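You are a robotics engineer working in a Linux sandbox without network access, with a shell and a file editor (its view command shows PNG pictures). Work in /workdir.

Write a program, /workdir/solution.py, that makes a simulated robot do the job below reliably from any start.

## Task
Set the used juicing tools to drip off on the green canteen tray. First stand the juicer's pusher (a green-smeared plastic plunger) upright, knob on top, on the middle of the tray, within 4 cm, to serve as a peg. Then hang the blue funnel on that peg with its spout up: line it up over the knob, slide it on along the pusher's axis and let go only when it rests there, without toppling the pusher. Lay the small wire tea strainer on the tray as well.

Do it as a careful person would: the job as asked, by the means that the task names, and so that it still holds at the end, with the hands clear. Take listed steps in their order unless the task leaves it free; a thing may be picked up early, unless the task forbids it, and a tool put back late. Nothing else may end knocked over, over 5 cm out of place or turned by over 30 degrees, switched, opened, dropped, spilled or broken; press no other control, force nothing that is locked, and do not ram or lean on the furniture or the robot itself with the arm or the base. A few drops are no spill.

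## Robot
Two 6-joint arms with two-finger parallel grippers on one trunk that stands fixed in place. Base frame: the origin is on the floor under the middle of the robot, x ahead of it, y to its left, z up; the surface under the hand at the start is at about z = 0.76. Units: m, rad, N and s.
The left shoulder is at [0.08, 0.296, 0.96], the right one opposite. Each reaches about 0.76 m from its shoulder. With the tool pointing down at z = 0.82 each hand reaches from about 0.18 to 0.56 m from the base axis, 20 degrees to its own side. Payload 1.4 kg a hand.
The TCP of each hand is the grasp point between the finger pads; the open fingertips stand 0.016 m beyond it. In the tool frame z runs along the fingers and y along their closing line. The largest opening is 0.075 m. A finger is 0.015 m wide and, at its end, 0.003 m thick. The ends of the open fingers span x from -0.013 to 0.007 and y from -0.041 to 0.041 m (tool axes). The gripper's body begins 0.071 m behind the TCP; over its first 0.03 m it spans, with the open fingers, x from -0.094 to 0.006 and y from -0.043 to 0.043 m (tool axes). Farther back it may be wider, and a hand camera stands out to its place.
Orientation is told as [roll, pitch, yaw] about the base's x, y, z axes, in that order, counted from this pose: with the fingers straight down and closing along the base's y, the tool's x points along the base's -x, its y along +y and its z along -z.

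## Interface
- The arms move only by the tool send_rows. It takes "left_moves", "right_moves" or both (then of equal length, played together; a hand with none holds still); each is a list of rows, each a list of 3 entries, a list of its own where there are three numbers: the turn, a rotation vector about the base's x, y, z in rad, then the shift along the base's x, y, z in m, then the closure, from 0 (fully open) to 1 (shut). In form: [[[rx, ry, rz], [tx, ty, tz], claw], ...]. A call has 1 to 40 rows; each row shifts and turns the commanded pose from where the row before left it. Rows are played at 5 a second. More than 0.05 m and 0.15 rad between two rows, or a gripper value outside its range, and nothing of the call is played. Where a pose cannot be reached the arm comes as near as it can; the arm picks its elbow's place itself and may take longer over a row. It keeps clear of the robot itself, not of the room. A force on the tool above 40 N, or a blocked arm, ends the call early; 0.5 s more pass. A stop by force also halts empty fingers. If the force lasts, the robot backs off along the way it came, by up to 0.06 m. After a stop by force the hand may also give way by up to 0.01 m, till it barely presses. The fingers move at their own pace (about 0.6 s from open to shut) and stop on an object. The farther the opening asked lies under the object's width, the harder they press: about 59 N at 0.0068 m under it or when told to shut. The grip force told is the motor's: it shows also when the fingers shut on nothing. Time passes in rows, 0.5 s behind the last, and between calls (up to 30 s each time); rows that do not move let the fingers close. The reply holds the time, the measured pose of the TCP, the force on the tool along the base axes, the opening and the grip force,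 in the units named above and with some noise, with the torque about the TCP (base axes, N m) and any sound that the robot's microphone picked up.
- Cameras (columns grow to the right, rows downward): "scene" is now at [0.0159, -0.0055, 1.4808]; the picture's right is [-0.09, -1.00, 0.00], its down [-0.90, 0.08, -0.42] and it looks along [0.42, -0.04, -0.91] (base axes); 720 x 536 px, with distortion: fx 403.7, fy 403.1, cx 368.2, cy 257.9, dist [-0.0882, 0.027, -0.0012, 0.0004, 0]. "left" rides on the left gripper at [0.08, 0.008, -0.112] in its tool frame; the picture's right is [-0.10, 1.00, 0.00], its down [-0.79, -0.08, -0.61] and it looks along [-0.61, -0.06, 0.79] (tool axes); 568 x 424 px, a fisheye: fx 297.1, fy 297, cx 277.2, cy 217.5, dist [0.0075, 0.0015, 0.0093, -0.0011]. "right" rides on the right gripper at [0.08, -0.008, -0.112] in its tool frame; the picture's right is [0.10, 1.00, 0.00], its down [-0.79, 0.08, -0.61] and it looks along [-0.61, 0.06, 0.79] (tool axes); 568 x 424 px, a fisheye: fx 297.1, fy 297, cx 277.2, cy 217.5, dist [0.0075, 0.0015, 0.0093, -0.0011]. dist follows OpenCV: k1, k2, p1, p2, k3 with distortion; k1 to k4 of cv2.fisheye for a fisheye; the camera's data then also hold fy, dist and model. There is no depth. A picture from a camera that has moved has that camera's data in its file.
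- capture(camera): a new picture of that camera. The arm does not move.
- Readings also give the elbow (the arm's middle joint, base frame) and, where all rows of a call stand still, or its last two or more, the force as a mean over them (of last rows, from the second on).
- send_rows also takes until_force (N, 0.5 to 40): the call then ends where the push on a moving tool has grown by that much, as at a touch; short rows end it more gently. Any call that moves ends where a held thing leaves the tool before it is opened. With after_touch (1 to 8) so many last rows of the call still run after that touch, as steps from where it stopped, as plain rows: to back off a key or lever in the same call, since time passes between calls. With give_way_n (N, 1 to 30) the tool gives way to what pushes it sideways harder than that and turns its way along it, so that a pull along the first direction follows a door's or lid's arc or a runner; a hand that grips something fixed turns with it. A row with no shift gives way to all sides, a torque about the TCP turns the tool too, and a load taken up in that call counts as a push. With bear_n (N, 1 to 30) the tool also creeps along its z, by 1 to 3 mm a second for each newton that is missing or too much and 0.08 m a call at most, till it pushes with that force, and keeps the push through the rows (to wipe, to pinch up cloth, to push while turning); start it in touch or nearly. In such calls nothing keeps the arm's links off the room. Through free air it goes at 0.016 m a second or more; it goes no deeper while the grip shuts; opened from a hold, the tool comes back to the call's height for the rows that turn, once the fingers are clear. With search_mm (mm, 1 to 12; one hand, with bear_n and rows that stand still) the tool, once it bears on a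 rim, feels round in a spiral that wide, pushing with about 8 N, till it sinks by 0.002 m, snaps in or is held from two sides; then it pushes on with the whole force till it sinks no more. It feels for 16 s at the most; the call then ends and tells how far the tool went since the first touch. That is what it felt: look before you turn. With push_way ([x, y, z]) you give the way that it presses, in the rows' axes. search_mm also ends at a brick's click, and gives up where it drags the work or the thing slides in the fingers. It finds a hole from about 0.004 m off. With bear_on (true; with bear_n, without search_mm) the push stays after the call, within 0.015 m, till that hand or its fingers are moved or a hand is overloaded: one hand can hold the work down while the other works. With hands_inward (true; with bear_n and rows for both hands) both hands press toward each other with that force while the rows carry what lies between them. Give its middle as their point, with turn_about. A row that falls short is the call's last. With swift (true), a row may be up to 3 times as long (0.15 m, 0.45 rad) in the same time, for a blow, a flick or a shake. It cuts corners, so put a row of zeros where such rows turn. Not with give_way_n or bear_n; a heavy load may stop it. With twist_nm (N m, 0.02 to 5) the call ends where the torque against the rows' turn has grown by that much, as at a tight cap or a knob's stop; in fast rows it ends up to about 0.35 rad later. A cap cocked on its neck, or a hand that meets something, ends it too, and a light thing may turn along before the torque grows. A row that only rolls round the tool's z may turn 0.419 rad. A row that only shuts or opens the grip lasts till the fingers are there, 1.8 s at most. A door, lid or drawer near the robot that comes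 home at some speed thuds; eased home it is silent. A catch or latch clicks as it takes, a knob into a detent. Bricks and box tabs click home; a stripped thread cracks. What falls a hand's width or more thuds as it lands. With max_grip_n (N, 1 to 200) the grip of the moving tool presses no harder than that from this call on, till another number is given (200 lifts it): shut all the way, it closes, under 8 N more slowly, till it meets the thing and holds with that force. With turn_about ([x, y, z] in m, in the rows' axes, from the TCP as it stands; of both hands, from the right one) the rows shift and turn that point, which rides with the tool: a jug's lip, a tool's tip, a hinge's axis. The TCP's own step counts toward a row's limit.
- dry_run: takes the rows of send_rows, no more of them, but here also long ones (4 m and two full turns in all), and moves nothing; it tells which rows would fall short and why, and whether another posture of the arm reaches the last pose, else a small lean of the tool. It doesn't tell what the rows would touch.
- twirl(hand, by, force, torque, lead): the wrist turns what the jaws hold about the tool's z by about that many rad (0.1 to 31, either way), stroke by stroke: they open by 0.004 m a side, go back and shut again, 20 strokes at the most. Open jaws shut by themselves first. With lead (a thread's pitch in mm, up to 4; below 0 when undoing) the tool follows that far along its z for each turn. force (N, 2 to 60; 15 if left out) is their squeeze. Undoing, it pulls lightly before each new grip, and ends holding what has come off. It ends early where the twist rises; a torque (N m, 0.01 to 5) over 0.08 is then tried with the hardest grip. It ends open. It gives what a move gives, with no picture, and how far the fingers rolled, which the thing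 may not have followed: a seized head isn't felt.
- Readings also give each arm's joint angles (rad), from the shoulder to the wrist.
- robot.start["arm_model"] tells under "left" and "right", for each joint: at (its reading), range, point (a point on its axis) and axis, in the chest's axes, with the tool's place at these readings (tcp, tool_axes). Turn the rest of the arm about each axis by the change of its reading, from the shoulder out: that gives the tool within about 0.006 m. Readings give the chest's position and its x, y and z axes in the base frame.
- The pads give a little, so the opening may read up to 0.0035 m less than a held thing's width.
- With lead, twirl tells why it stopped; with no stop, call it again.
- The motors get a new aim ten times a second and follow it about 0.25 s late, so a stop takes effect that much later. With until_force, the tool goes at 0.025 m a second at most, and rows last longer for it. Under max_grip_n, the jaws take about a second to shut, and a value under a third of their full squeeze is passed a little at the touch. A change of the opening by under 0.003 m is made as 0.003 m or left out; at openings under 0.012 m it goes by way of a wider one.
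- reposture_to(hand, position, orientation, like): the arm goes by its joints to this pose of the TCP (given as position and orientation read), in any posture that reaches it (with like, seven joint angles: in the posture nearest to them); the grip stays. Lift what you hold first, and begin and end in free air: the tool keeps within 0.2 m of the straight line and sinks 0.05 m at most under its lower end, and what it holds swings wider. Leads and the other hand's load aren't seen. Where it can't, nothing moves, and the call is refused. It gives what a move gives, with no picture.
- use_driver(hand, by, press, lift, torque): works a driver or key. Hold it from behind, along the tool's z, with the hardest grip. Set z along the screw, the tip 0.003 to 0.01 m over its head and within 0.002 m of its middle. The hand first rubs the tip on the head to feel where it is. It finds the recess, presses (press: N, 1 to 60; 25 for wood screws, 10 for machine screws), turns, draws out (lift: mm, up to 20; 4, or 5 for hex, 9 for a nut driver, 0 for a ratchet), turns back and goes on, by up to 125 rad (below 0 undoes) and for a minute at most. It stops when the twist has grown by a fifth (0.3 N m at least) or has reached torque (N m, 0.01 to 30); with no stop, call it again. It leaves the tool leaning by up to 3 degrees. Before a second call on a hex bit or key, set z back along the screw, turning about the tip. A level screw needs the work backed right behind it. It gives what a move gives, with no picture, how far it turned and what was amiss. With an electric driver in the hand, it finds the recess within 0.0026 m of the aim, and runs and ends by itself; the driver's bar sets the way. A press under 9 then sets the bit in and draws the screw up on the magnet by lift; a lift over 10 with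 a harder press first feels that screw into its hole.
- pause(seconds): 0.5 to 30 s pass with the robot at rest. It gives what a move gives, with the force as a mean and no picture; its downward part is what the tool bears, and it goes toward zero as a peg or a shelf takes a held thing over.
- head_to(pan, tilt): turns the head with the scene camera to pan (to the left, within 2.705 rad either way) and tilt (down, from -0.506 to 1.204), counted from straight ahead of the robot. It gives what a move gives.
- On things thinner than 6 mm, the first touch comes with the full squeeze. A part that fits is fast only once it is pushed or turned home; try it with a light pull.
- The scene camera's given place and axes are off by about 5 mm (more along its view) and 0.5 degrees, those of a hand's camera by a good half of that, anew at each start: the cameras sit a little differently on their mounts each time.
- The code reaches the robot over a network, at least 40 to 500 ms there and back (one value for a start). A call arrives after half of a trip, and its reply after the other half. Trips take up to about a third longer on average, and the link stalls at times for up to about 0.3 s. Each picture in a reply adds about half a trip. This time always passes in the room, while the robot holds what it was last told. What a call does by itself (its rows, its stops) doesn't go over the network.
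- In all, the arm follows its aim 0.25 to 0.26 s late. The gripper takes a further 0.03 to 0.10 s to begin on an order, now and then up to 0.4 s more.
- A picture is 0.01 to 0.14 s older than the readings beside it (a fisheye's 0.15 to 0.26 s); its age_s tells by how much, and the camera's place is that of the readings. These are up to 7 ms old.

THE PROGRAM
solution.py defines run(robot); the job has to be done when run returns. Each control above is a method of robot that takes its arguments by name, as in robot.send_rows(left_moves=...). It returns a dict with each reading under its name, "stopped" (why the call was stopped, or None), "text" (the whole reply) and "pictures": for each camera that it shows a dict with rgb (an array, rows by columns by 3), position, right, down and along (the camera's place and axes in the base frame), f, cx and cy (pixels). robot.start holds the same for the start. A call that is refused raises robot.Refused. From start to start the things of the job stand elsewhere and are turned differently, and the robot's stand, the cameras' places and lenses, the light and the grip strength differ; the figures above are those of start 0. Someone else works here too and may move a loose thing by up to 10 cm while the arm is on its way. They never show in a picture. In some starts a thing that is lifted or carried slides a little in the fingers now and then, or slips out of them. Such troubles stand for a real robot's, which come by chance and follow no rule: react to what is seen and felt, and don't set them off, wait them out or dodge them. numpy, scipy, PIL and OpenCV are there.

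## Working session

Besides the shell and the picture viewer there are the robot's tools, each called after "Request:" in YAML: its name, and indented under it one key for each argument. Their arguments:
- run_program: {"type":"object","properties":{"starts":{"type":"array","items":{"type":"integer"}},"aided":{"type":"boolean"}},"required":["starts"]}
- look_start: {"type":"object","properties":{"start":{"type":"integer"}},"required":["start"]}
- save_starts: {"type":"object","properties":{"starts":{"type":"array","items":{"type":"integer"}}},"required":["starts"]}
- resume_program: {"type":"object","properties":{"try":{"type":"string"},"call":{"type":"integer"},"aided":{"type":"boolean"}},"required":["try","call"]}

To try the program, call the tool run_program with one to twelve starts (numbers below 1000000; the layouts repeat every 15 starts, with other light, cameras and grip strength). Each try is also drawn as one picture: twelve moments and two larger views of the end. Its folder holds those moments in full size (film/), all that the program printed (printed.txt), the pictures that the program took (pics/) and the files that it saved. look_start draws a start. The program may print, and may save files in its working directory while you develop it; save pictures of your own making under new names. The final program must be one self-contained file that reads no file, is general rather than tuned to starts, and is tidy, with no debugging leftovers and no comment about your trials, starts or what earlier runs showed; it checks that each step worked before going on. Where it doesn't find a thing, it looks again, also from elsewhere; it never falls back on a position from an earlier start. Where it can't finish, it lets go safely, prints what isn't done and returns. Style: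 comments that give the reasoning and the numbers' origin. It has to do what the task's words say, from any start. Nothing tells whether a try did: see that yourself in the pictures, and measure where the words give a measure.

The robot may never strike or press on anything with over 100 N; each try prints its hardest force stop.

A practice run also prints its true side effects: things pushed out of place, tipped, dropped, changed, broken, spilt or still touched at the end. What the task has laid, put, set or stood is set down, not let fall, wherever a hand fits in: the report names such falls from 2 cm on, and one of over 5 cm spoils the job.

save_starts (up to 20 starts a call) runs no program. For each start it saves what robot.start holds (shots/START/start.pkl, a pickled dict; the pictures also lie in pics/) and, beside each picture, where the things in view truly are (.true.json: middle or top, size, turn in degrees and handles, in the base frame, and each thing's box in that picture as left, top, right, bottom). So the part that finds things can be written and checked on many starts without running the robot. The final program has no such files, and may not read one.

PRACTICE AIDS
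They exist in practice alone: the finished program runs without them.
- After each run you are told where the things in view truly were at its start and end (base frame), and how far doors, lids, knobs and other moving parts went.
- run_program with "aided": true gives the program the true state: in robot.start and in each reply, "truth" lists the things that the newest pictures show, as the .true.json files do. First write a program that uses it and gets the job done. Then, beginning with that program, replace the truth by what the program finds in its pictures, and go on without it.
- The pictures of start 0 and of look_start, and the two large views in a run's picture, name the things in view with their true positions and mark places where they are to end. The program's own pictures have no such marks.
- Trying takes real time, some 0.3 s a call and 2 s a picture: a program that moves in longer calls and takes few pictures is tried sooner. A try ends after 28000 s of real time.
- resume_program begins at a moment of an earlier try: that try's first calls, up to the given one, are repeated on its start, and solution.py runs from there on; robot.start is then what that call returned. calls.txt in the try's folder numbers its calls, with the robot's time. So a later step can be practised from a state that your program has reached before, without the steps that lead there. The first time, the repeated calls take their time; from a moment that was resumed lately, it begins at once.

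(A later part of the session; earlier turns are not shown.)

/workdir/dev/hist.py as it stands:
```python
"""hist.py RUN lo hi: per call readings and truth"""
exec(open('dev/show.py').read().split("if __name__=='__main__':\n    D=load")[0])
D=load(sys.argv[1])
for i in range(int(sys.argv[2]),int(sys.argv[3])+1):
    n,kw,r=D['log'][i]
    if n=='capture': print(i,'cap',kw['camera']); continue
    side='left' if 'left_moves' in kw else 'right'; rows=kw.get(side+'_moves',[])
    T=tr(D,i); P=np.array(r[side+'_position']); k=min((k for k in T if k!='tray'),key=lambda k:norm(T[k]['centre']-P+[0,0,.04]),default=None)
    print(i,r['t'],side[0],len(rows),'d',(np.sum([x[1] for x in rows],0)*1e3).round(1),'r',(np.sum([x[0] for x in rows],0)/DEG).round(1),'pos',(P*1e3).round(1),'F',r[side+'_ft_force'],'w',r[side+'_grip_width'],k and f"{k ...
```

Request:
run_program:
  starts: [99,100,101,102,103,104]
  aided: true

```text
start 99: the program ran to its end; ended at 952 s after 483 calls; force stops 0; side effects: funnel tipped; funnel was dropped, not set down; picture: runs/026_start99/film.png
truly, at the start (base frame, m): juicer pusher middle [0.561, 0.099, 0.833], turned -76.0 degrees; serving tray top [0.39, -0.19, 0.764], turned -90.0 degrees; funnel middle [0.387, 0.123, 0.822], turned -107.0 degrees; tea strainer middle [0.26, 0.167, 0.784], turned 90.0 degrees; canteen tray middle [0.39, -0.19, 0.771], turned -90.0 degrees; yellow power lead middle [0.395, 0.58, 1.003]; left juicer latch middle [0.439, 0.401, 0.89], turned to 0.0 degrees (shut 0.0, open 28.0); cup sealer middle [0.352, -0.557, 0.97], turned -90.0 degrees; juicer lid middle [0.462, 0.317, 0.947], turned -90.0 degrees; sealer drawer middle [0.316, -0.562, 0.822], slid to 0.0 (shut 0.0, open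 0.125); pulp lump middle [0.355, 0.321, 0.792], turned 99.0 degrees; pulp box middle [0.356, 0.317, 0.805], turned -90.0 degrees; pulp lump middle [0.358, 0.329, 0.78], turned -89.0 degrees; pulp lump middle [0.358, 0.301, 0.795], turned 160.0 degrees; juicer strainer middle [0.49, 0.311, 0.889], turned -90.0 degrees; plastic cup middle [0.491, 0.454, 0.823], turned 110.0 degrees
truly, at the end (base frame, m): juicer pusher middle [0.392, -0.191, 0.837], turned 126.0 degrees; serving tray top [0.39, -0.19, 0.764], turned -90.0 degrees; funnel middle [0.371, -0.01, 0.791], turned 124.0 degrees; tea strainer middle [0.326, 0.125, 0.784], turned 85.0 degrees; left juicer latch middle [0.439, 0.401, 0.89], turned to 0.0 degrees (shut 0.0, open 28.0); yellow power lead middle [0.395, 0.58, 1.003]; pulp lump middle [0.355, 0.321, 0.792], turned 99.0 degrees; pulp box middle [0.356, 0.317, 0.805], turned -90.0 degrees; pulp lump middle [0.358, 0.301, 0.795], turned 160.0 degrees; pulp lump middle [0.358, 0.329, 0.78], turned -89.0 degrees; juicer lid middle [0.462, 0.317, 0.947], turned -90.0 degrees; pulp lump middle [0.359, 0.3, 0.779], turned -39.0 degrees; pulp lump middle [0.386, 0.302, 0.778], turned 62.0 degrees; right juicer latch middle [0.439, 0.233, 0.89], turned to 0.0 degrees (shut 0.0, open 28.0); juicer strainer middle [0.49, 0.311, 0.889], turned -90.0 degrees; canteen tray middle [0.39, -0.19, 0.771], turned -90.0 degrees
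truly, parts that move: left juicer latch turns from 0 (shut) to 28 (open) degrees: 0 at the start, 0 to 0 on the way, 0 at the end; sealer drawer slides from 0 (shut) to 125 (open) mm: 0 at the start, 0 to 0 on the way, 0 at the end; right juicer latch turns from 0 (shut) to 28 (open) degrees: 0 at the start, 0 to 0 on the way, 0 at the end; film roll turns from 0 (shut) to 360 (open) degrees: -0 at the start, -0 to -0 on the way, -0 at the end; tool drawer slides from 0 (shut) to 340 (open) mm: 0 at the start, 0 to 0 on the way, 0 at the end; sealer plate slides from 0 (shut) to 26 (open) mm: -0 at the start, -0 to -0 on the way, -0 at the end
[32] Could not stand the pusher on the middle of the tray yet: EMULATED SLIP carry 0.27
[187] Could not stand the pusher on the middle of the tray yet: the pusher has turned too far in the fingers
[275] Could not hang the funnel on the pusher yet: EMULATED SLIP carry 0.73
[281] Could not hang the funnel on the pusher yet: neither hand can move the funnel
[289] Could not hang the funnel on the pusher yet: neither hand can move the funnel
[297] Could not hang the funnel on the pusher yet: neither hand can move the funnel
[305] Could not hang the funnel on the pusher yet: neither hand can move the funnel
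[313] Could not hang the funnel on the pusher yet: neither hand can move the funnel
[321] Could not hang the funnel on the pusher yet: neither hand can move the funnel
[329] Could not hang the funnel on the pusher yet: neither hand can move the funnel
[344] Could not lay the strainer on the tray yet: something holds the right hand back
[359] Could not lay the strainer on the tray yet: something holds the right hand back
[374] Could not lay the strainer on the tray yet: something holds the right hand back
[398] Could not lay the strainer on the tray yet: EMULATED SLIP lift 0.90
[424] Could not lay the strainer on the tray yet: the left arm was stopped: stopped in row 8 (left hand): the held thing left the tool; the commanded pose is now the measured one
[437] Could not lay the strainer on the tray yet: the strainer is not where it was
[452] Could not lay the strainer on the tray yet: something holds the right hand back
[475] Could not lay the strainer on the tray yet: something holds the right hand back
[483] Not done: hang the funnel on the pusher; lay the strainer on the tray

start 100: the program ran to its end; ended at 577 s after 327 calls; force stops 0; side effects: funnel was dropped, not set down; picture: runs/026_start100/film.png
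truly, at the start (base frame, m): juicer pusher middle [0.676, 0.242, 0.833], turned -171.0 degrees; serving tray top [0.414, -0.087, 0.764], turned 91.0 degrees; funnel middle [0.42, 0.22, 0.822], turned -90.0 degrees; tea strainer middle [0.289, 0.249, 0.784], turned -91.0 degrees; canteen tray middle [0.414, -0.087, 0.771], turned 91.0 degrees; pulp lump middle [0.405, 0.421, 0.792], turned 99.0 degrees; pulp box middle [0.406, 0.417, 0.805], turned -90.0 degrees; right juicer latch middle [0.489, 0.333, 0.89], turned to 0.0 degrees (shut 0.0, open 28.0); pulp lump middle [0.408, 0.429, 0.78], turned -89.0 degrees; juicer lid middle [0.512, 0.417, 0.947], turned -90.0 degrees; sealer drawer middle [0.366, -0.462, 0.822], slid to 0.0 (shut 0.0, open 0.125); cup sealer middle [0.402, -0.457, 0.97], turned -90.0 degrees; juicer middle [0.534, 0.417, 0.835], turned -90.0 degrees; juicer strainer middle [0.54, 0.411, 0.889], turned -90.0 degrees; tool drawer middle [0.438, 0.25, 0.647], slid to 0.0 (shut 0.0, open 0.34); plastic cup middle [0.541, 0.554, 0.823], turned 110.0 degrees
truly, at the end (base frame, m): juicer pusher middle [0.418, -0.098, 0.837], turned 148.0 degrees; serving tray top [0.414, -0.087, 0.764], turned 91.0 degrees; funnel middle [0.408, -0.094, 0.914], turned 163.0 degrees; tea strainer middle [0.381, 0.037, 0.788], turned -150.0 degrees; film roll middle [0.406, -0.462, 1.152], turned to -0.0 degrees (shut 0.0, open 360.0); juicer lid middle [0.512, 0.417, 0.947], turned -90.0 degrees; sealer plate middle [0.391, -0.462, 0.944], slid to -0.0 (shut 0.0, open 0.026); right juicer latch middle [0.489, 0.333, 0.89], turned to 0.0 degrees (shut 0.0, open 28.0); cup sealer middle [0.402, -0.457, 0.97], turned -90.0 degrees; pulp lump middle [0.408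, 0.401, 0.795], turned 160.0 degrees; pulp lump middle [0.405, 0.421, 0.792], turned 99.0 degrees; pulp box middle [0.406, 0.417, 0.805], turned -90.0 degrees; sealer power switch middle [0.336, -0.547, 1.006], turned to -10.0 degrees (shut -10.0, open 10.0); left juicer latch middle [0.489, 0.501, 0.89], turned to 0.0 degrees (shut 0.0, open 28.0); pulp lump middle [0.409, 0.4, 0.779], turned -39.0 degrees; pulp lump middle [0.408, 0.429, 0.78], turned -89.0 degrees
truly, parts that move: right juicer latch turns from 0 (shut) to 28 (open) degrees: 0 at the start, 0 to 0 on the way, 0 at the end; sealer drawer slides from 0 (shut) to 125 (open) mm: 0 at the start, 0 to 0 on the way, 0 at the end; tool drawer slides from 0 (shut) to 340 (open) mm: 0 at the start, 0 to 0 on the way, 0 at the end; film roll turns from 0 (shut) to 360 (open) degrees: -0 at the start, -0 to -0 on the way, -0 at the end; left juicer latch turns from 0 (shut) to 28 (open) degrees: 0 at the start, 0 to 0 on the way, 0 at the end; sealer power switch turns from -10 (shut) to 10 (open) degrees: -10 at the start, -10 to -10 on the way, -10 at the end; sealer plate slides from 0 (shut) to 26 (open) mm: -0 at the start, -0 to -0 on the way, -0 at the end; golden syrup bottle flip lid turns from 0 (shut) to 150 (open) degrees: -0 at the start, -0 to -0 on the way, -0 at the end
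[30] Could not stand the pusher on the middle of the tray yet: EMULATED SLIP carry 0.34
[115] Could not hang the funnel on the pusher yet: EMULATED SLIP down 0.73
[133] Could not hang the funnel on the pusher yet: the funnel is not where it was
[147] Could not hang the funnel on the pusher yet: the funnel is not where it was
[218] Could not lay the strainer on the tray yet: the strainer is not where it was
[253] Could not lay the strainer on the tray yet: EMULATED SLIP carry 0.11
[327] Done: all three tools are on the tray.

start 101: the program ran to its end; ended at 630 s after 435 calls; force stops 0; side effects: none; picture: runs/026_start101/film.png
truly, at the start (base frame, m): juicer pusher middle [0.651, 0.155, 0.833], turned 98.0 degrees; serving tray top [0.44, -0.14, 0.764], turned -90.0 degrees; funnel middle [0.463, 0.191, 0.822], turned 12.0 degrees; tea strainer middle [0.3, 0.21, 0.784], turned -90.0 degrees; pulp box middle [0.406, 0.367, 0.805], turned -90.0 degrees; right juicer latch middle [0.489, 0.283, 0.89], turned to 0.0 degrees (shut 0.0, open 28.0); pulp lump middle [0.408, 0.379, 0.78], turned -89.0 degrees; canteen tray middle [0.44, -0.14, 0.771], turned -90.0 degrees; sealer drawer middle [0.366, -0.512, 0.822], slid to 0.0 (shut 0.0, open 0.125); cup sealer middle [0.402, -0.507, 0.97], turned -90.0 degrees; juicer lid middle [0.512, 0.367, 0.947], turned -90.0 degrees; juicer middle [0.534, 0.367, 0.835], turned -90.0 degrees; juicer strainer middle [0.54, 0.361, 0.889], turned -90.0 degrees; tool drawer middle [0.438, 0.2, 0.647], slid to 0.0 (shut 0.0, open 0.34); plastic cup middle [0.541, 0.504, 0.823], turned 110.0 degrees; juicer cord middle [0.682, 0.269, 0.775]
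truly, at the end (base frame, m): juicer pusher middle [0.444, -0.145, 0.837], turned 68.0 degrees; serving tray top [0.441, -0.138, 0.764], turned -90.0 degrees; funnel middle [0.448, -0.135, 0.914], turned 62.0 degrees; tea strainer middle [0.407, -0.012, 0.788], turned -149.0 degrees; juicer lid middle [0.512, 0.367, 0.947], turned -90.0 degrees; right juicer latch middle [0.489, 0.283, 0.89], turned to 0.0 degrees (shut 0.0, open 28.0); pulp lump middle [0.408, 0.351, 0.795], turned 160.0 degrees; canteen tray middle [0.441, -0.138, 0.771], turned -90.0 degrees; pulp lump middle [0.405, 0.371, 0.792], turned 99.0 degrees; left juicer latch middle [0.489, 0.451, 0.89], turned to 0.0 degrees (shut 0.0, open 28.0); pulp box middle [0.406, 0.367, 0.805], turned -90.0 degrees; pulp lump middle [0.408, 0.379, 0.78], turned -89.0 degrees; sealer plate middle [0.391, -0.512, 0.944], slid to -0.0 (shut 0.0, open 0.026); cup sealer middle [0.402, -0.507, 0.97], turned -90.0 degrees; pulp lump middle [0.437, 0.383, 0.782], turned 10.0 degrees; juicer strainer middle [0.54, 0.361, 0.889], turned -90.0 degrees
truly, parts that move: right juicer latch turns from 0 (shut) to 28 (open) degrees: 0 at the start, 0 to 0 on the way, 0 at the end; sealer drawer slides from 0 (shut) to 125 (open) mm: 0 at the start, 0 to 0 on the way, 0 at the end; tool drawer slides from 0 (shut) to 340 (open) mm: 0 at the start, 0 to 0 on the way, 0 at the end; left juicer latch turns from 0 (shut) to 28 (open) degrees: 0 at the start, 0 to 0 on the way, 0 at the end; sealer power switch turns from -10 (shut) to 10 (open) degrees: -10 at the start, -10 to -10 on the way, -10 at the end; film roll turns from 0 (shut) to 360 (open) degrees: -0 at the start, -0 to -0 on the way, -0 at the end; sealer plate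 slides from 0 (shut) to 26 (open) mm: -0 at the start, -0 to -0 on the way, -0 at the end; golden syrup bottle flip lid turns from 0 (shut) to 150 (open) degrees: -0 at the start, -0 to -0 on the way, -0 at the end
[33] Could not stand the pusher on the middle of the tray yet: EMULATED SLIP down 0.43
[122] Could not hang the funnel on the pusher yet: EMULATED SLIP carry 0.74
[223] Could not hang the funnel on the pusher yet: something holds the right hand back
[238] Could not hang the funnel on the pusher yet: something holds the right hand back
[334] Could not lay the strainer on the tray yet: EMULATED SLIP carry 0.18
[435] Done: all three tools are on the tray.

start 102: the program ran to its end; ended at 445 s after 335 calls; force stops 0; side effects: funnel was dropped, not set down; picture: runs/026_start102/film.png
truly, at the start (base frame, m): juicer pusher middle [0.612, 0.13, 0.833], turned -139.0 degrees; serving tray top [0.49, -0.19, 0.764], turned -90.0 degrees; funnel middle [0.47, 0.12, 0.822], turned -90.0 degrees; tea strainer middle [0.351, 0.199, 0.784], turned -87.0 degrees; pulp lump middle [0.455, 0.321, 0.792], turned 99.0 degrees; pulp lump middle [0.458, 0.301, 0.795], turned 160.0 degrees; pulp box middle [0.456, 0.317, 0.805], turned -90.0 degrees; pulp lump middle [0.458, 0.329, 0.78], turned -89.0 degrees; pulp lump middle [0.459, 0.3, 0.779], turned -39.0 degrees; canteen tray middle [0.49, -0.19, 0.771], turned -90.0 degrees; pulp lump middle [0.487, 0.329, 0.797], turned -149.0 degrees; pulp lump middle [0.488, 0.299, 0.789], turned -108.0 degrees; pulp lump middle [0.487, 0.333, 0.782], turned 10.0 degrees; right juicer latch middle [0.539, 0.233, 0.89], turned to 0.0 degrees (shut 0.0, open 28.0); left juicer latch middle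 [0.539, 0.401, 0.89], turned to 0.0 degrees (shut 0.0, open 28.0); juicer lid middle [0.562, 0.317, 0.947], turned -90.0 degrees
truly, at the end (base frame, m): juicer pusher middle [0.49, -0.198, 0.837], turned 140.0 degrees; serving tray top [0.49, -0.19, 0.764], turned -90.0 degrees; funnel middle [0.495, -0.206, 0.915], turned -60.0 degrees; tea strainer middle [0.468, -0.058, 0.788], turned 0.0 degrees; juicer lid middle [0.562, 0.317, 0.947], turned -90.0 degrees; yellow power lead middle [0.495, 0.58, 1.003]; left juicer latch middle [0.539, 0.401, 0.89], turned to 0.0 degrees (shut 0.0, open 28.0); pulp lump middle [0.455, 0.321, 0.792], turned 99.0 degrees; pulp lump middle [0.458, 0.301, 0.795], turned 160.0 degrees; pulp box middle [0.456, 0.317, 0.805], turned -90.0 degrees; pulp lump middle [0.458, 0.329, 0.78], turned -89.0 degrees; right juicer latch middle [0.539, 0.233, 0.89], turned to 0.0 degrees (shut 0.0, open 28.0); pulp lump middle [0.487, 0.333, 0.782], turned 10.0 degrees; pulp lump middle [0.486, 0.302, 0.778], turned 62.0 degrees; juicer strainer middle [0.59, 0.311, 0.889], turned -90.0 degrees; canteen tray middle [0.49, -0.19, 0.771], turned -90.0 degrees
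truly, parts that move: right juicer latch turns from 0 (shut) to 28 (open) degrees: 0 at the start, 0 to 0 on the way, 0 at the end; left juicer latch turns from 0 (shut) to 28 (open) degrees: 0 at the start, 0 to 0 on the way, 0 at the end; sealer drawer slides from 0 (shut) to 125 (open) mm: 0 at the start, 0 to 0 on the way, 0 at the end; sealer power switch turns from -10 (shut) to 10 (open) degrees: -10 at the start, -10 to -10 on the way, -10 at the end; film roll turns from 0 (shut) to 360 (open) degrees: -0 at the start, -0 to -0 on the way, -0 at the end; sealer plate slides from 0 (shut) to 26 (open) mm: -0 at the start, -0 to -0 on the way, -0 at the end; golden syrup bottle flip lid turns from 0 (shut) to 150 (open) degrees: -0 at the start, -0 to -0 on the way, -0 at the end; tool drawer slides from 0 (shut) to 340 (open) mm: 0 at the start, 0 to 0 on the way, 0 at the end
[23] Could not stand the pusher on the middle of the tray yet: EMULATED SLIP lift 0.77
[112] Could not hang the funnel on the pusher yet: EMULATED SLIP down 0.22
[251] Could not lay the strainer on the tray yet: EMULATED SLIP carry 0.06
[335] Done: all three tools are on the tray.

start 103: the program ran to its end; ended at 391 s after 273 calls; force stops 0; side effects: none; picture: runs/026_start103/film.png
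truly, at the start (base frame, m): juicer pusher middle [0.619, 0.134, 0.833], turned -117.0 degrees; serving tray top [0.44, -0.14, 0.764], turned -90.0 degrees; funnel middle [0.459, 0.184, 0.822], turned -112.0 degrees; tea strainer middle [0.3, 0.21, 0.784], turned -90.0 degrees; pulp lump middle [0.405, 0.371, 0.792], turned 99.0 degrees; pulp box middle [0.406, 0.367, 0.805], turned -90.0 degrees; right juicer latch middle [0.489, 0.283, 0.89], turned to 0.0 degrees (shut 0.0, open 28.0); pulp lump middle [0.408, 0.379, 0.78], turned -89.0 degrees; canteen tray middle [0.44, -0.14, 0.771], turned -90.0 degrees; sealer plate middle [0.391, -0.512, 0.944], slid to -0.0 (shut 0.0, open 0.026); sealer drawer middle [0.366, -0.512, 0.822], slid to 0.0 (shut 0.0, open 0.125); cup sealer middle [0.402, -0.507, 0.97], turned -90.0 degrees; juicer lid middle [0.512, 0.367, 0.947], turned -90.0 degrees; juicer middle [0.534, 0.367, 0.835], turned -90.0 degrees; juicer strainer middle [0.54, 0.361, 0.889], turned -90.0 degrees; tool drawer middle [0.438, 0.2, 0.647], slid to 0.0 (shut 0.0, open 0.34)
truly, at the end (base frame, m): juicer pusher middle [0.442, -0.145, 0.837], turned -166.0 degrees; serving tray top [0.44, -0.14, 0.764], turned -90.0 degrees; funnel middle [0.432, -0.14, 0.914], turned 156.0 degrees; tea strainer middle [0.411, -0.006, 0.788], turned -1.0 degrees; juicer lid middle [0.512, 0.367, 0.947], turned -90.0 degrees; right juicer latch middle [0.489, 0.283, 0.89], turned to 0.0 degrees (shut 0.0, open 28.0); pulp lump middle [0.408, 0.351, 0.795], turned 160.0 degrees; pulp lump middle [0.405, 0.371, 0.792], turned 99.0 degrees; pulp box middle [0.406, 0.367, 0.805], turned -90.0 degrees; left juicer latch middle [0.489, 0.451, 0.89], turned to 0.0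 degrees (shut 0.0, open 28.0); film roll middle [0.406, -0.512, 1.152], turned to -0.0 degrees (shut 0.0, open 360.0); pulp lump middle [0.409, 0.35, 0.779], turned -39.0 degrees; pulp lump middle [0.408, 0.379, 0.78], turned -89.0 degrees; sealer plate middle [0.391, -0.512, 0.944], slid to -0.0 (shut 0.0, open 0.026); cup sealer middle [0.402, -0.507, 0.97], turned -90.0 degrees; pulp lump middle [0.436, 0.352, 0.778], turned 62.0 degrees
truly, parts that move: right juicer latch turns from 0 (shut) to 28 (open) degrees: 0 at the start, 0 to 0 on the way, 0 at the end; sealer plate slides from 0 (shut) to 26 (open) mm: -0 at the start, -0 to -0 on the way, -0 at the end; sealer drawer slides from 0 (shut) to 125 (open) mm: 0 at the start, 0 to 0 on the way, 0 at the end; tool drawer slides from 0 (shut) to 340 (open) mm: 0 at the start, 0 to 0 on the way, 0 at the end; film roll turns from 0 (shut) to 360 (open) degrees: -0 at the start, -0 to -0 on the way, -0 at the end; left juicer latch turns from 0 (shut) to 28 (open) degrees: 0 at the start, 0 to 0 on the way, 0 at the end; sealer power switch turns from -10 (shut) to 10 (open) degrees: -10 at the start, -10 to -10 on the way, -10 at the end; golden syrup bottle flip lid turns from 0 (shut) to 150 (open) degrees: -0 at the start, -0 to -0 on the way, -0 at the end
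[31] Could not stand the pusher on the middle of the tray yet: EMULATED SLIP carry 0.97
[110] Could not hang the funnel on the pusher yet: EMULATED SLIP lift 0.33
[198] Could not lay the strainer on the tray yet: EMULATED SLIP carry 0.75
[273] Done: all three tools are on the tray.

start 104: the program ran to its end; ended at 439 s after 299 calls; force stops 0; side effects: none; picture: runs/026_start104/film.png
truly, at the start (base frame, m): juicer pusher middle [0.648, 0.19, 0.833], turned 89.0 degrees; serving tray top [0.39, -0.14, 0.764], turned -90.0 degrees; funnel middle [0.407, 0.171, 0.822], turned 19.0 degrees; tea strainer middle [0.229, 0.336, 0.784], turned 93.0 degrees; canteen tray middle [0.39, -0.14, 0.771], turned -90.0 degrees; pulp box middle [0.356, 0.367, 0.805], turned -90.0 degrees; cup sealer middle [0.352, -0.507, 0.97], turned -90.0 degrees; left juicer latch middle [0.439, 0.451, 0.89], turned to 0.0 degrees (shut 0.0, open 28.0); pulp lump middle [0.358, 0.351, 0.795], turned 160.0 degrees; sealer drawer middle [0.316, -0.512, 0.822], slid to 0.0 (shut 0.0, open 0.125); yellow power lead middle [0.395, 0.63, 1.003]; plastic cup middle [0.491, 0.504, 0.823], turned 110.0 degrees; juicer lid middle [0.462, 0.367, 0.947], turned -90.0 degrees; juicer middle [0.484, 0.367, 0.835], turned -90.0 degrees; juicer strainer middle [0.49, 0.361, 0.889], turned -90.0 degrees; right juicer latch middle [0.439, 0.283, 0.89], turned to 0.0 degrees (shut 0.0, open 28.0)
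truly, at the end (base frame, m): juicer pusher middle [0.393, -0.143, 0.837], turned -167.0 degrees; serving tray top [0.39, -0.14, 0.764], turned -90.0 degrees; funnel middle [0.397, -0.151, 0.915], turned -64.0 degrees; tea strainer middle [0.357, -0.009, 0.788], turned -166.0 degrees; juicer lid middle [0.462, 0.367, 0.947], turned -90.0 degrees; right juicer latch middle [0.439, 0.283, 0.89], turned to 0.0 degrees (shut 0.0, open 28.0); left juicer latch middle [0.439, 0.451, 0.89], turned to 0.0 degrees (shut 0.0, open 28.0); pulp lump middle [0.358, 0.351, 0.795], turned 160.0 degrees; pulp box middle [0.356, 0.367, 0.805], turned -90.0 degrees; pulp lump middle [0.355, 0.371, 0.792], turned 99.0 degrees; juicer strainer middle [0.49, 0.361, 0.889], turned -90.0 degrees; film roll middle [0.356, -0.512, 1.152], turned to -0.0 degrees (shut 0.0, open 360.0); pulp lump middle [0.358, 0.379, 0.78], turned -89.0 degrees; yellow power lead middle [0.395, 0.63, 1.003]; cup sealer middle [0.352, -0.507, 0.97], turned -90.0 degrees; sealer plate middle [0.341, -0.512, 0.944], slid to -0.0 (shut 0.0, open 0.026)
truly, parts that move: left juicer latch turns from 0 (shut) to 28 (open) degrees: 0 at the start, 0 to 0 on the way, 0 at the end; sealer drawer slides from 0 (shut) to 125 (open) mm: 0 at the start, 0 to 0 on the way, 0 at the end; right juicer latch turns from 0 (shut) to 28 (open) degrees: 0 at the start, 0 to 0 on the way, 0 at the end; film roll turns from 0 (shut) to 360 (open) degrees: -0 at the start, -0 to -0 on the way, -0 at the end; sealer plate slides from 0 (shut) to 26 (open) mm: -0 at the start, -0 to -0 on the way, -0 at the end; tool drawer slides from 0 (shut) to 340 (open) mm: 0 at the start, 0 to 0 on the way, 0 at the end; golden syrup bottle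 flip lid turns from 0 (shut) to 150 (open) degrees: -0 at the start, -0 to -0 on the way, -0 at the end; sealer power switch turns from -10 (shut) to 10 (open) degrees: -10 at the start, -10 to -10 on the way, -10 at the end
[39] Could not stand the pusher on the middle of the tray yet: EMULATED SLIP lift 0.20
[139] Could not hang the funnel on the pusher yet: EMULATED SLIP carry 0.08
[229] Could not lay the strainer on the tray yet: EMULATED SLIP carry 0.73
[299] Done: all three tools are on the tray.
```

```bash
cd /workdir; python3 dev/show.py 026_start102 ev 85 230 | cut -c1-200; python3 dev/hist.py 026_start102 105 225 | grep -v cap | cut -c1-170 | awk 'NR<12 || NR>58'
```

```text
87 FIT13 survey t[0, 0, 0] f[3, 0, 0] s[4, 1, 0] p[1, 1, 0] sup t0.94 f0.98 s0.8 p0.87 | t0.97 f0.93 s0.8 p0.89 | t1.0 f0.77 s0.69 p0.96
87 evidence funnel [0.474 0.129 0.76 ] 0 1.45
87 evidence pusher [ 0.494 -0.198  0.764] 0 1.26
87 evidence strainer [0.358 0.153 0.76 ] 0 1.34
87 plan right funnel 0.051 site [0.    0.    0.093] lean 50 z [ 0.49  0.59 -0.64] x [-0.41 -0.49 -0.77] 36
87 route [[0.446, 0.097, 0.94]] 0.03 0.03
90 FIT14 watch funnel f[3, 4, 0] s[4, 1, 0] p[1, 1, 0] sup t0.85 f0.96 s0.22
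90 match 0.72 shift 0.004
92 FIT15 watch funnel f[3, 2, 0] s[4, 1, 0] p[1, 1, 0] sup t0.72 f0.96 s0.22
92 match 0.75 shift 0.002
94 FIT16 watch funnel f[0, 2, 0] s[4, 1, 0] p[1, 1, 0] sup t0.72 f0.93 s0.5
94 match 0.7 shift 0.003
98 FIT17 watch funnel f[-3, 1, 0] s[4, 1, 0] p[1, 1, 0] sup t0.8 f0.93 s0.34
98 match 0.68 shift 0.003
100 width 0.0162
103 in hand 0.72 width 0.0162 slid [-0.  0.  0.] [-1. -1. -0.]
103 place 0.06 [0.    0.    0.088 0.    0.    1.396]
103 route [[0.468, 0.081, 0.926], [0.492, -0.147, 1.065], [0.492, -0.197, 1.035]] 0.007 0.03
105 in hand 0.69 width 0.0165 slid [-0. -0. -0.] [ 0.  0. -0.]
108 FIT18 follow funnel t[0, 0, 0] f[1, 2, 4] s[4, 1, 0] p[1, 1, 0] sup t0.5 f0.93 s0.25 | t1.0 f0.81 s0.78 p0.82 | t0.98 f0.91 s0.6 p0.95
108 in hand 0.74 width 0.0165 slid [ 0.  0. -0.] [-0.  0.  0.]
109 again EMULATED SLIP down 0.22
113 route [[0.24, -0.24, 1.07]] 0.03 0.03
118 FIT19 survey t[0, 1, 0] s[3, 1, 0] p[1, 1, 0] f[4, 3, 4] sup t0.94 s0.76 p0.35 f0.96 | t0.96 s0.86 p0.81 f0.69 | t0.99 s0.66 p0.6 f0.95
118 evidence funnel [ 0.549 -0.216  0.785] 4 0.96
118 evidence funnel [ 0.578 -0.372  0.76 ] 5 0.72
118 evidence funnel [ 0.496 -0.195  0.844] 105 1.02
118 evidence funnel [ 0.549 -0.372  0.812] 119 0.7
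118 evidence funnel [ 0.496 -0.196  0.85 ] 3 1.63
118 evidence funnel [ 0.563 -0.272  0.847] 0 0.43
118 evidence pusher [ 0.493 -0.198  0.764] 0 1.02
118 evidence strainer [0.358 0.154 0.76 ] 0 1.41
118 plan left funnel 0.021 site [0.    0.    0.093] lean 75 z [ 0.18 -0.94 -0.3 ] x [-0.02  0.3  -0.95] 36
118 route [[0.48, -0.148, 1.03]] 0.024 0.03
121 FIT20 watch funnel t[0, 1, 0] s[3, 1, 0] p[1, 1, 0] f[4, 3, 10] sup f1.0
121 match 0.84 shift 0.006
124 FIT21 watch funnel t[0, 1, 0] s[3, 1, 0] p[1, 1, 0] f[4, 0, 10] sup f0.96
124 match 0.82 shift 0.003
127 FIT22 watch funnel t[0, 1, 0] s[3, 1, 0] p[1, 1, 0] f[3, 5, 13] sup t0.5 f0.96
127 match 0.73 shift 0.006
131 FIT23 watch funnel t[0, 1, 0] s[3, 1, 0] p[1, 1, 0] f[3, 7, 12] sup t0.98 f0.85
131 match 0.67 shift 0.003
138 width 0.0162
141 in hand 0.63 width 0.0162 slid [-0. -1.  2.] [ 0. -1. -1.]
141 place 0.031 [0.    0.    0.088 0.    0.    0.524]
141 route [[0.485, -0.194, 1.043], [0.492, -0.197, 1.036], [0.492, -0.197, 1.036]] 0.029 0.03
143 in hand 0.55 width 0.0162 slid [0. 1. 0.] [ 0. -0.  0.]
146 FIT24 follow funnel t[0, 1, 0] s[3, 1, 0] p[0, 1, 0] f[2, 0, 0] sup f0.74 | t0.95 s0.72 p0.85 f0.78 | t1.0 s0.68 p0.94 f0.97
146 in hand 0.56 width 0.0162 slid [-0. -0. -0.] [-0.  0.  0.]
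151 FIT25 follow funnel t[0, 1, 0] s[3, 1, 0] p[0, 1, 0] f[4, 1, 0] sup f0.79 | t0.99 s0.78 p0.81 f0.77 | t1.0 s0.62 p0.9 f0.96
151 in hand 0.57 width 0.0162 slid [-0. -0. -0.] [ 0.  0. -0.]
156 FIT26 follow funnel t[0, 1, 0] s[3, 1, 0] p[-1, 1, 0] f[4, 0, -1] sup f0.63 | t0.99 s0.55 p0.83 f0.89 | t1.0 s0.7 p0.97 f0.94
156 in hand 0.49 width 0.0162 slid [-0.  0. -0.] [-0. -0.  1.]
169 lowered 16.1 after 7 p[0.491, -0.198, 0.837]0 f[0.492, -0.206, 0.932]2
173 FIT27 follow funnel t[0, 1, 0] s[3, 1, 0] p[0, 1, 0] f[4, -1, 1] sup t0.18 f0.59 | t1.0 s0.42 p0.6 f0.95 | t0.98 s0.48 p1.0 f0.96
173 in hand 0.46 width 0.0162 slid [ 0.  0. -0.] [ 0. -0.  0.]
173 rests True [ 0.9 -1.2 15.1 -0.3 -1.  -0.1]
173 again the funnel does not come to rest in its place
175 place 0.032 [0.    0.    0.088 0.    0.    0.524]
175 route [[0.491, -0.196, 1.041], [0.49, -0.196, 1.037], [0.49, -0.196, 1.037]] 0.029 0.03
177 in hand 0.61 width 0.0162 slid [ 0. -0. -0.] [-0.  0.  0.]
180 FIT28 follow funnel t[0, 1, 0] s[3, 1, 0] p[0, 1, 0] f[4, 0, 0] sup f0.79 | t0.99 s0.78 p0.82 f0.75 | t1.0 s0.7 p0.94 f0.97
180 in hand 0.6 width 0.0162 slid [ 0. -0.  0.] [ 0.  0. -0.]
184 FIT29 follow funnel t[0, 1, 0] s[3, 1, 0] p[0, 2, 0] f[3, 0, -1] sup f0.8 | t1.0 s0.82 p0.82 f0.76 | t1.0 s0.7 p0.97 f0.96
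184 in hand 0.6 width 0.0162 slid [ 0. -0. -0.] [-0. -0.  0.]
193 FIT30 follow funnel t[0, 1, 0] s[3, 1, 0] p[0, 1, 0] f[3, 0, -1] sup f0.61 | t1.0 s0.52 p0.78 f0.95 | t1.0 s0.63 p0.98 f0.93
193 in hand 0.48 width 0.0162 slid [ 0.  0. -0.] [ 0. -0.  1.]
215 lowered -3.7 after 16 p[0.49, -0.199, 0.837]1 f[0.495, -0.208, 0.915]3
219 FIT31 follow funnel t[0, 1, 0] s[3, 1, 0] p[1, 2, 0] f[5, -1, 1] sup t0.52 p0.2 f0.55 | t0.97 p0.45 f0.93 | t0.98 s0.6 p0.88 f0.97
219 in hand 0.45 width 0.0162 slid [ 0.  0. -0.] [ 0.  0. -0.]
219 rests True [ 4.5 -3.7 -2.1 -1.2 -1.3  0.1]
222 route [[0.25, 0.35, 1.07]] 0.023 0.03
227 FIT32 survey t[0, 3, 0] s[5, 3, 0] p[4, 0, 0] f[3, 0, 3] sup t0.95 s0.79 p0.55 f0.85 | t0.95 s0.77 p0.84 f0.79 | t0.97 s0.6 p0.45 f0.81
227 evidence funnel [ 0.494 -0.199  0.851] 0 1.51
227 evidence pusher [ 0.493 -0.197  0.764] 0 0.81
227 evidence strainer [0.358 0.153 0.76 ] 0 1.31
227 plan left strainer 0.016 site [0.066 0.    0.023] lean 20 z [ 0.01 -0.34 -0.94] x [-0.03  0.94 -0.34] 108
227 route [[0.356, 0.241, 0.858]] 0.001 0.03
230 FIT33 watch strainer s[1, 2, 0] p[4, 0, 0] f[3, 0, 3] sup t0.98 s0.86
230 match 0.66 shift 0.004
109 164.1 r 10 d [ 0.4 -9.3 -6.1] r [-2.1 -1.7  0.2] pos [ 491.7 -193.6 1042.9] F [3.2, 0.4, 1.1] w 0.0 f[0.49, -0.208, 0.914] 3 
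110 165.3 r 3 d [0. 0. 0.] r [0. 0. 0.] pos [ 491.7 -193.7 1042.9] F [3.3, 0.1, 1.4] w 0.0 f[0.49, -0.208, 0.914] 3 
111 166.8 r 3 d [0. 0. 0.] r [0. 0. 0.] pos [ 491.6 -193.7 1042.8] F [0.6, 0.5, -0.5] w 0.0442 f[0.49, -0.208, 0.914] 3 
112 169.0 r 8 d [-21.3 -21.9  50. ] r [0. 0. 0.] pos [ 472.  -216.4 1088.2] F [-1.0, 0.1, -2.9] w 0.0442 f[0.49, -0.208, 0.914] 3 
113 170.0 r 0 d 0.0 r 0.0 pos [ 472.  -216.4 1088.3] F [0.7, 1.0, -2.6] w 0.0442 f[0.49, -0.208, 0.914] 3 
114 172.8 r 11 d [-222.7  -10.7  -18.8] r [-11.   19.3 -24.8] pos [ 249.8 -226.7 1081.7] F [1.9, -0.8, 1.7] w 0.0442 f[0.49, -0.208, 0.914] 3 
115 174.1 r 3 d [0. 0. 0.] r [0. 0. 0.] pos [ 249.3 -226.5 1081.6] F [0.9, -1.0, 1.9] w 0.0749 f[0.49, -0.208, 0.914] 3 
119 181.8 l 24 d [ 226.9 -496.2  -53.3] r [-44.3 -34.9 -52.8] pos [ 475.6 -148.3 1024.6] F [-4.6, 4.0, -1.4] w 0.0749 f[0.49, -0.208, 0.914] 3 
120 183.2 l 3 d [0. 0. 0.] r [0. 0. 0.] pos [ 476.5 -149.2 1024.7] F [-2.3, 1.4, -0.3] w 0.0439 f[0.49, -0.208, 0.914] 3 
122 184.9 l 5 d [  0.9 -12.1 -25. ] r [-5.6 -2.3 -0.7] pos [ 479.9 -161.6 1007.2] F [0.8, -0.7, 1.4] w 0.0439 f[0.49, -0.208, 0.914] 3 
123 186.1 l 3 d [-3.2  0.7 -7.7] r [0.1 1.  0.2] pos [ 477.5 -161.3  999.3] F [0.5, 0.3, 1.3] w 0.0439 f[0.49, -0.208, 0.914] 3 
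198 266.0 l 3 d [-0.1 -0.8  3.8] r [-0.4  0.   0.2] pos [ 486.3 -193.   968.4] F [-3.1, 2.7, -1.3] w 0.0162 f[0.493, -0.203, 0.932] 1 
199 267.1 l 3 d [ 0.1 -0.6  3.7] r [-0.4 -0.   0. ] pos [ 485.7 -194.1  970.4] F [-1.2, 1.2, -0.3] w 0.0162 f[0.492, -0.204, 0.933] 1 
200 268.5 l 4 d [  0.    0.  -10.3] r [0. 0. 0.] pos [ 487.1 -195.7  973.3] F [0.1, 1.6, 1.4] w 0.0162 f[0.494, -0.206, 0.937] 2 
201 269.6 l 3 d [ 0.  0. -2.] r [0. 0. 0.] pos [ 486.7 -195.6  971.8] F [0.5, 0.3, 2.0] w 0.0162 f[0.494, -0.206, 0.936] 2 
202 270.8 l 3 d [ 0.  0. -2.] r [0. 0. 0.] pos [ 486.4 -195.3  968.6] F [-0.2, 0.2, 1.1] w 0.0162 f[0.493, -0.206, 0.932] 2 
203 271.9 l 3 d [ 0.  0. -2.] r [0. 0. 0.] pos [ 487.4 -195.2  966.8] F [-0.5, -0.3, 0.7] w 0.0162 f[0.494, -0.206, 0.931] 2 
204 273.1 l 3 d [ 0.  0. -2.] r [0. 0. 0.] pos [ 487.2 -195.4  964.8] F [1.2, 0.1, 2.2] w 0.0162 f[0.494, -0.206, 0.928] 2 
205 274.2 l 3 d [ 0.  0. -2.] r [0. 0. 0.] pos [ 487.5 -195.2  962.4] F [0.9, -0.2, 1.2] w 0.0162 f[0.494, -0.206, 0.926] 2 
206 275.4 l 3 d [ 0.  0. -2.] r [0. 0. 0.] pos [ 486.8 -195.4  960.4] F [0.2, 0.7, 1.3] w 0.0162 f[0.493, -0.206, 0.924] 2 
207 276.5 l 3 d [ 0.  0. -2.] r [0. 0. 0.] pos [ 486.5 -194.8  958.8] F [0.4, -0.8, 2.0] w 0.0162 f[0.493, -0.206, 0.922] 2 
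208 277.6 l 3 d [ 0.  0. -2.] r [0. 0. 0.] pos [ 486.6 -194.4  957.4] F [0.0, -0.6, 1.6] w 0.0162 f[0.493, -0.206, 0.921] 2 
209 278.8 l 3 d [ 0.  0. -2.] r [0. 0. 0.] pos [ 486.2 -194.6  954.4] F [-0.3, 0.4, 1.7] w 0.0162 f[0.492, -0.205, 0.918] 1 
210 279.9 l 3 d [ 0.  0. -2.] r [0. 0. 0.] pos [ 486.4 -195.   952.9] F [-0.2, -0.1, 1.0] w 0.0162 f[0.493, -0.206, 0.917] 2 
211 281.1 l 3 d [ 0.  0. -2.] r [0. 0. 0.] pos [ 486.8 -194.9  952.5] F [0.5, 0.7, 2.1] w 0.0162 f[0.493, -0.206, 0.917] 2 
212 282.2 l 3 d [ 0.  0. -2.] r [0. 0. 0.] pos [ 487.  -195.5  950.4] F [0.8, 1.3, 1.9] w 0.0162 f[0.494, -0.206, 0.915] 2 
213 283.4 l 3 d [ 0.  0. -2.] r [0. 0. 0.] pos [ 487.3 -196.4  950.3] F [0.2, 0.6, 1.6] w 0.0162 f[0.494, -0.207, 0.915] 2 
214 284.5 l 3 d [ 0.  0. -2.] r [0. 0. 0.] pos [ 487.6 -196.6  950.3] F [0.2, 1.0, 2.1] w 0.0162 f[0.495, -0.208, 0.915] 2 
215 285.7 l 3 d [ 0.  0. -2.] r [0. 0. 0.] pos [ 487.6 -196.6  950.2] F [0.5, -0.9, 1.3] w 0.0162 f[0.495, -0.208, 0.915] 3 
216 286.8 l 3 d [0. 0. 3.] r [0. 0. 0.] pos [ 487.6 -196.6  950.3] F [-3.1, 2.2, 0.6] w 0.0162 f[0.495, -0.208, 0.915] 3 
220 289.2 l 3 d [0. 0. 0.] r [0. 0. 0.] pos [ 487.3 -196.   949.1] F [-2.5, 4.9, 1.1] w 0.0442 f[0.495, -0.206, 0.915] 3 
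221 291.6 l 9 d [-24.6  30.2  50. ] r [0. 0. 0.] pos [ 463.  -167.2  985.1] F [3.0, -3.4, -1.6] w 0.0442 f[0.495, -0.206, 0.915] 3 
222 292.6 r 0 d 0.0 r 0.0 pos [ 247.9 -226.8 1079.9] F [-0.1, 0.1, 0.5] w 0.0749 f[0.495, -0.206, 0.915] 3 
223 298.2 l 25 d [-212.2  508.9   86.8] r [34.8 44.1 22. ] pos [ 250.3  341.6 1076.3] F [-2.1, -0.8, -2.0] w 0.0442 s[0.351, 0.199, 0.784] 0 
224 299.7 l 3 d [0. 0. 0.] r [0. 0. 0.] pos [ 250.3  342.1 1076.3] F [-0.4, -0.5, -1.7] w 0.0749 s[0.351, 0.199, 0.784] 0 
```

```bash
cd /workdir; python3 dev/show.py 026_start99 ev 276 345 | grep -v evidence | cut -c1-200 | awk 'NR<6 || NR>24'; python3 dev/hist.py 026_start99 335 345 | grep -v cap | cut -c1-170; echo; python3 dev/show.py 026_start101 ev 205 226 | grep -v evidence | cut -c1-200;  python3 dev/hist.py 026_start101 212 224 | grep -v cap | cut -c1-170
```

```text
276 route [[0.24, -0.24, 1.07]] 0.023 0.03
281 FIT34 survey t[-3, 8, 0] s[-5, 6, 0] p[-2, 7, 0] f[-58, -12, 132] sup t0.92 s0.58 p0.92 f0.95 | t0.98 s0.57 p0.89 f0.96 | t0.97 s0.88 p0.84 f0.94
281 detour funnel [0.    0.002 0.015 0.015 0.    0.    0.    0.    0.    0.    0.    0.
 0.    0.013 0.002 0.001 0.002 0.    0.008 0.009 0.    0.    0.    0.
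 0.008 0.    0.    0.012 0.    0.   ]
308 route [[0.25, -0.25, 1.06]] 0.03 0.03
313 FIT38 survey t[-3, 8, 0] s[-5, 6, 0] p[-2, 8, 0] f[-58, -11, 132] sup t0.99 s0.66 p0.92 f0.94 | t0.97 s0.75 p0.93 f0.95 | t0.97 s0.92 p0.91 f0.94
313 detour funnel [0.    0.002 0.015 0.015 0.    0.    0.    0.    0.    0.    0.    0.
 0.    0.013 0.002 0.001 0.002 0.    0.008 0.009 0.    0.    0.    0.
 0.008 0.    0.    0.009 0.    0.   ]
314 route [[0.24, 0.22, 1.06]] 0.028 0.03
316 route [[0.27, -0.12, 1.07]] 0.03 0.03
321 FIT39 survey t[-6, 8, 0] s[-8, 8, 0] p[-6, 7, 0] f[-61, -12, 132] sup t0.97 s0.5 p0.94 f0.94 | t1.0 s0.67 p1.0 f0.98 | t0.98 s0.79 p0.94 f0.94
321 detour funnel [0.    0.    0.015 0.    0.    0.015 0.    0.008 0.    0.002 0.    0.
 0.    0.    0.    0.004 0.    0.    0.008 0.001 0.    0.002 0.013 0.
 0.015 0.    0.    0.01  0.    0.   ]
322 route [[0.25, 0.35, 1.07]] 0.028 0.03
324 route [[0.24, -0.24, 1.07]] 0.03 0.03
329 FIT40 survey t[-3, 8, 0] s[-6, 6, 0] p[-2, 7, 0] f[-58, -12, 132] sup t0.92 s0.64 p0.91 f0.94 | t1.0 s0.64 p0.93 f0.98 | t0.98 s0.87 p0.84 f0.95
329 detour funnel [0.    0.002 0.015 0.015 0.    0.    0.    0.    0.    0.    0.    0.
 0.    0.013 0.002 0.001 0.002 0.    0.008 0.009 0.    0.    0.    0.
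 0.008 0.    0.    0.012 0.    0.   ]
330 route [[0.22, 0.33, 1.02]] 0.028 0.03
332 route [[0.25, -0.25, 1.06]] 0.03 0.03
337 FIT41 survey t[-2, 8, 0] s[-4, 6, 0] p[-2, 8, 0] f[-58, -11, 132] sup t0.97 s0.65 p0.91 f0.93 | t1.0 s0.78 p0.98 f0.95 | t0.96 s0.82 p0.9 f0.94
337 plan right strainer 0.027 site [0.066 0.    0.023] lean 20 z [-0.    0.34 -0.94] x [ 0.01 -0.94 -0.34] 74
337 route [[0.278, -0.225, 1.036], [0.257, 0.084, 0.888], [0.257, 0.134, 0.858]] 0.03 0.03
340 FIT42 watch strainer s[-11, -6, 0] p[-2, 8, 0] f[-58, -11, 132] sup s0.73
340 match 0.72 shift 0.013
345 route [[0.25, 0.35, 1.07]] 0.028 0.03
338 597.7 r 23 d [  12.8  390.4 -202.8] r [ 2.9 -3.8 90.6] pos [294.8 160.  839.2] F [-3.3, -6.0, 0.2] w 0.075 s[0.26, 0.167, 0.784] 0 
339 599.1 r 3 d [0. 0. 0.] r [0. 0. 0.] pos [294.9 160.4 838.7] F [0.5, 0.4, -0.1] w 0.0449 s[0.26, 0.167, 0.784] 0 
341 602.0 r 8 d [-41.2 -28.6  -4.9] r [ 1.5 -1.  -1.3] pos [251.8 128.5 826.3] F [2.5, 5.2, -1.0] w 0.0449 s[0.26, 0.167, 0.784] 0 
342 604.0 r 7 d [ 30.8  21.6 -28.6] r [0. 0. 0.] pos [283.  151.1 807.1] F [-3.5, -5.2, 0.5] w 0.0449 s[0.26, 0.167, 0.784] 0 
343 605.2 r 3 d [0. 0. 0.] r [0. 0. 0.] pos [283.  151.1 807.1] F [-3.0, -5.5, 0.5] w 0.0449 s[0.26, 0.167, 0.784] 0 
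344 607.5 r 8 d [ -0.6 -13.4  50. ] r [0. 0. 0.] pos [280.9 136.4 843.6] F [1.6, 3.5, -0.8] w 0.0449 s[0.26, 0.167, 0.784] 0 
345 608.7 r 0 d 0.0 r 0.0 pos [280.9 136.4 843.7] F [1.5, 2.7, -1.9] w 0.0449 s[0.26, 0.167, 0.784] 0 

205 FIT31 watch funnel t[-4, -4, 0] s[-2, -5, 0] p[-3, -4, 0] f[46, -28, 140] sup t0.92 p0.69 f0.89
205 match 0.55 shift 0.006
208 width 0.0169
211 in hand 0.69 width 0.0169 slid [-0. -6.  1.] [ 1.  0. -3.]
211 place 0.011 [0.    0.    0.088 0.    0.    1.571]
211 route [[0.343, 0.054, 0.944], [0.441, -0.148, 1.063], [0.441, -0.148, 1.033]] 0.01 0.03
213 in hand 0.03 width 0.0148 slid [-0. -0. -0.] [ 0. -0.  0.]
213 in hand 0.4 width 0.0148 slid [-2. 47.  3.] [39. -2. 24.]
213 again the funnel has slid in the fingers
216 route [[0.396, 0.048, 0.946], [0.393, 0.004, 0.932], [0.393, 0.004, 0.932]] 0.016 0.03
218 in hand 0.38 width 0.0148 slid [-1. -0. -1.] [ 1. -0. -2.]
220 in hand 0.39 width 0.0148 slid [ 0. -0. -0.] [ 0. -0. -1.]
224 route [[0.24, 0.22, 1.06]] 0.03 0.03
226 route [[0.27, -0.12, 1.07]] 0.03 0.03
212 323.4 r 4 d [-18.9  13.7  36.2] r [-1.2  1.2 -0.2] pos [377.1  23.8 865.7] F [0.9, 0.0, -1.7] w 0.0148 f[0.411, 0.008, 0.844] 37 
214 328.3 r 24 d [-19.6 -27.9 185.5] r [0. 0. 0.] pos [ 379.3   27.8 1003.4] F [4.1, 6.6, 2.2] w 0.0148 f[0.412, 0.014, 0.982] 37 
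215 330.7 r 9 d [ 20.2  27.9 -58.3] r [0. 0. 0.] pos [398.5  54.8 951.5] F [-0.5, 0.0, 1.9] w 0.0148 f[0.431, 0.041, 0.931] 37 
216 331.8 r 3 d [0. 0. 0.] r [0. 0. 0.] pos [398.4  54.8 951.4] F [-0.2, 0.0, 1.2] w 0.0148 f[0.431, 0.041, 0.931] 37 
217 335.7 r 6 d [ 17.7   5.  -52.6] r [ 0.6 -0.2  0. ] pos [414.   60.3 882.5] F [4.5, 7.8, 0.0] w 0.0148 f[0.446, 0.047, 0.86] 37 
219 337.6 r 4 d [ -1.4 -22.   -6.6] r [-0.5  0.2 -0. ] pos [415.1  38.8 881. ] F [3.2, 5.7, 0.4] w 0.0148 f[0.447, 0.026, 0.859] 37 
221 339.2 r 3 d [0. 0. 0.] r [0. 0. 0.] pos [415.1  38.7 881. ] F [3.8, 5.8, 0.3] w 0.0148 f[0.447, 0.025, 0.86] 37 
222 340.6 r 3 d [0. 0. 0.] r [0. 0. 0.] pos [415.   38.4 881. ] F [0.8, 1.2, -1.7] w 0.0438 f[0.476, -0.019, 0.826] 0 
223 342.8 r 8 d [-22.4  13.8  50. ] r [0. 0. 0.] pos [395.7  50.3 934.6] F [-1.5, -2.9, -1.9] w 0.0438 f[0.476, -0.019, 0.826] 0 
224 344.0 r 0 d 0.0 r 0.0 pos [395.7  50.4 934.7] F [0.3, -2.3, -1.5] w 0.0438 f[0.476, -0.019, 0.826] 0 
```

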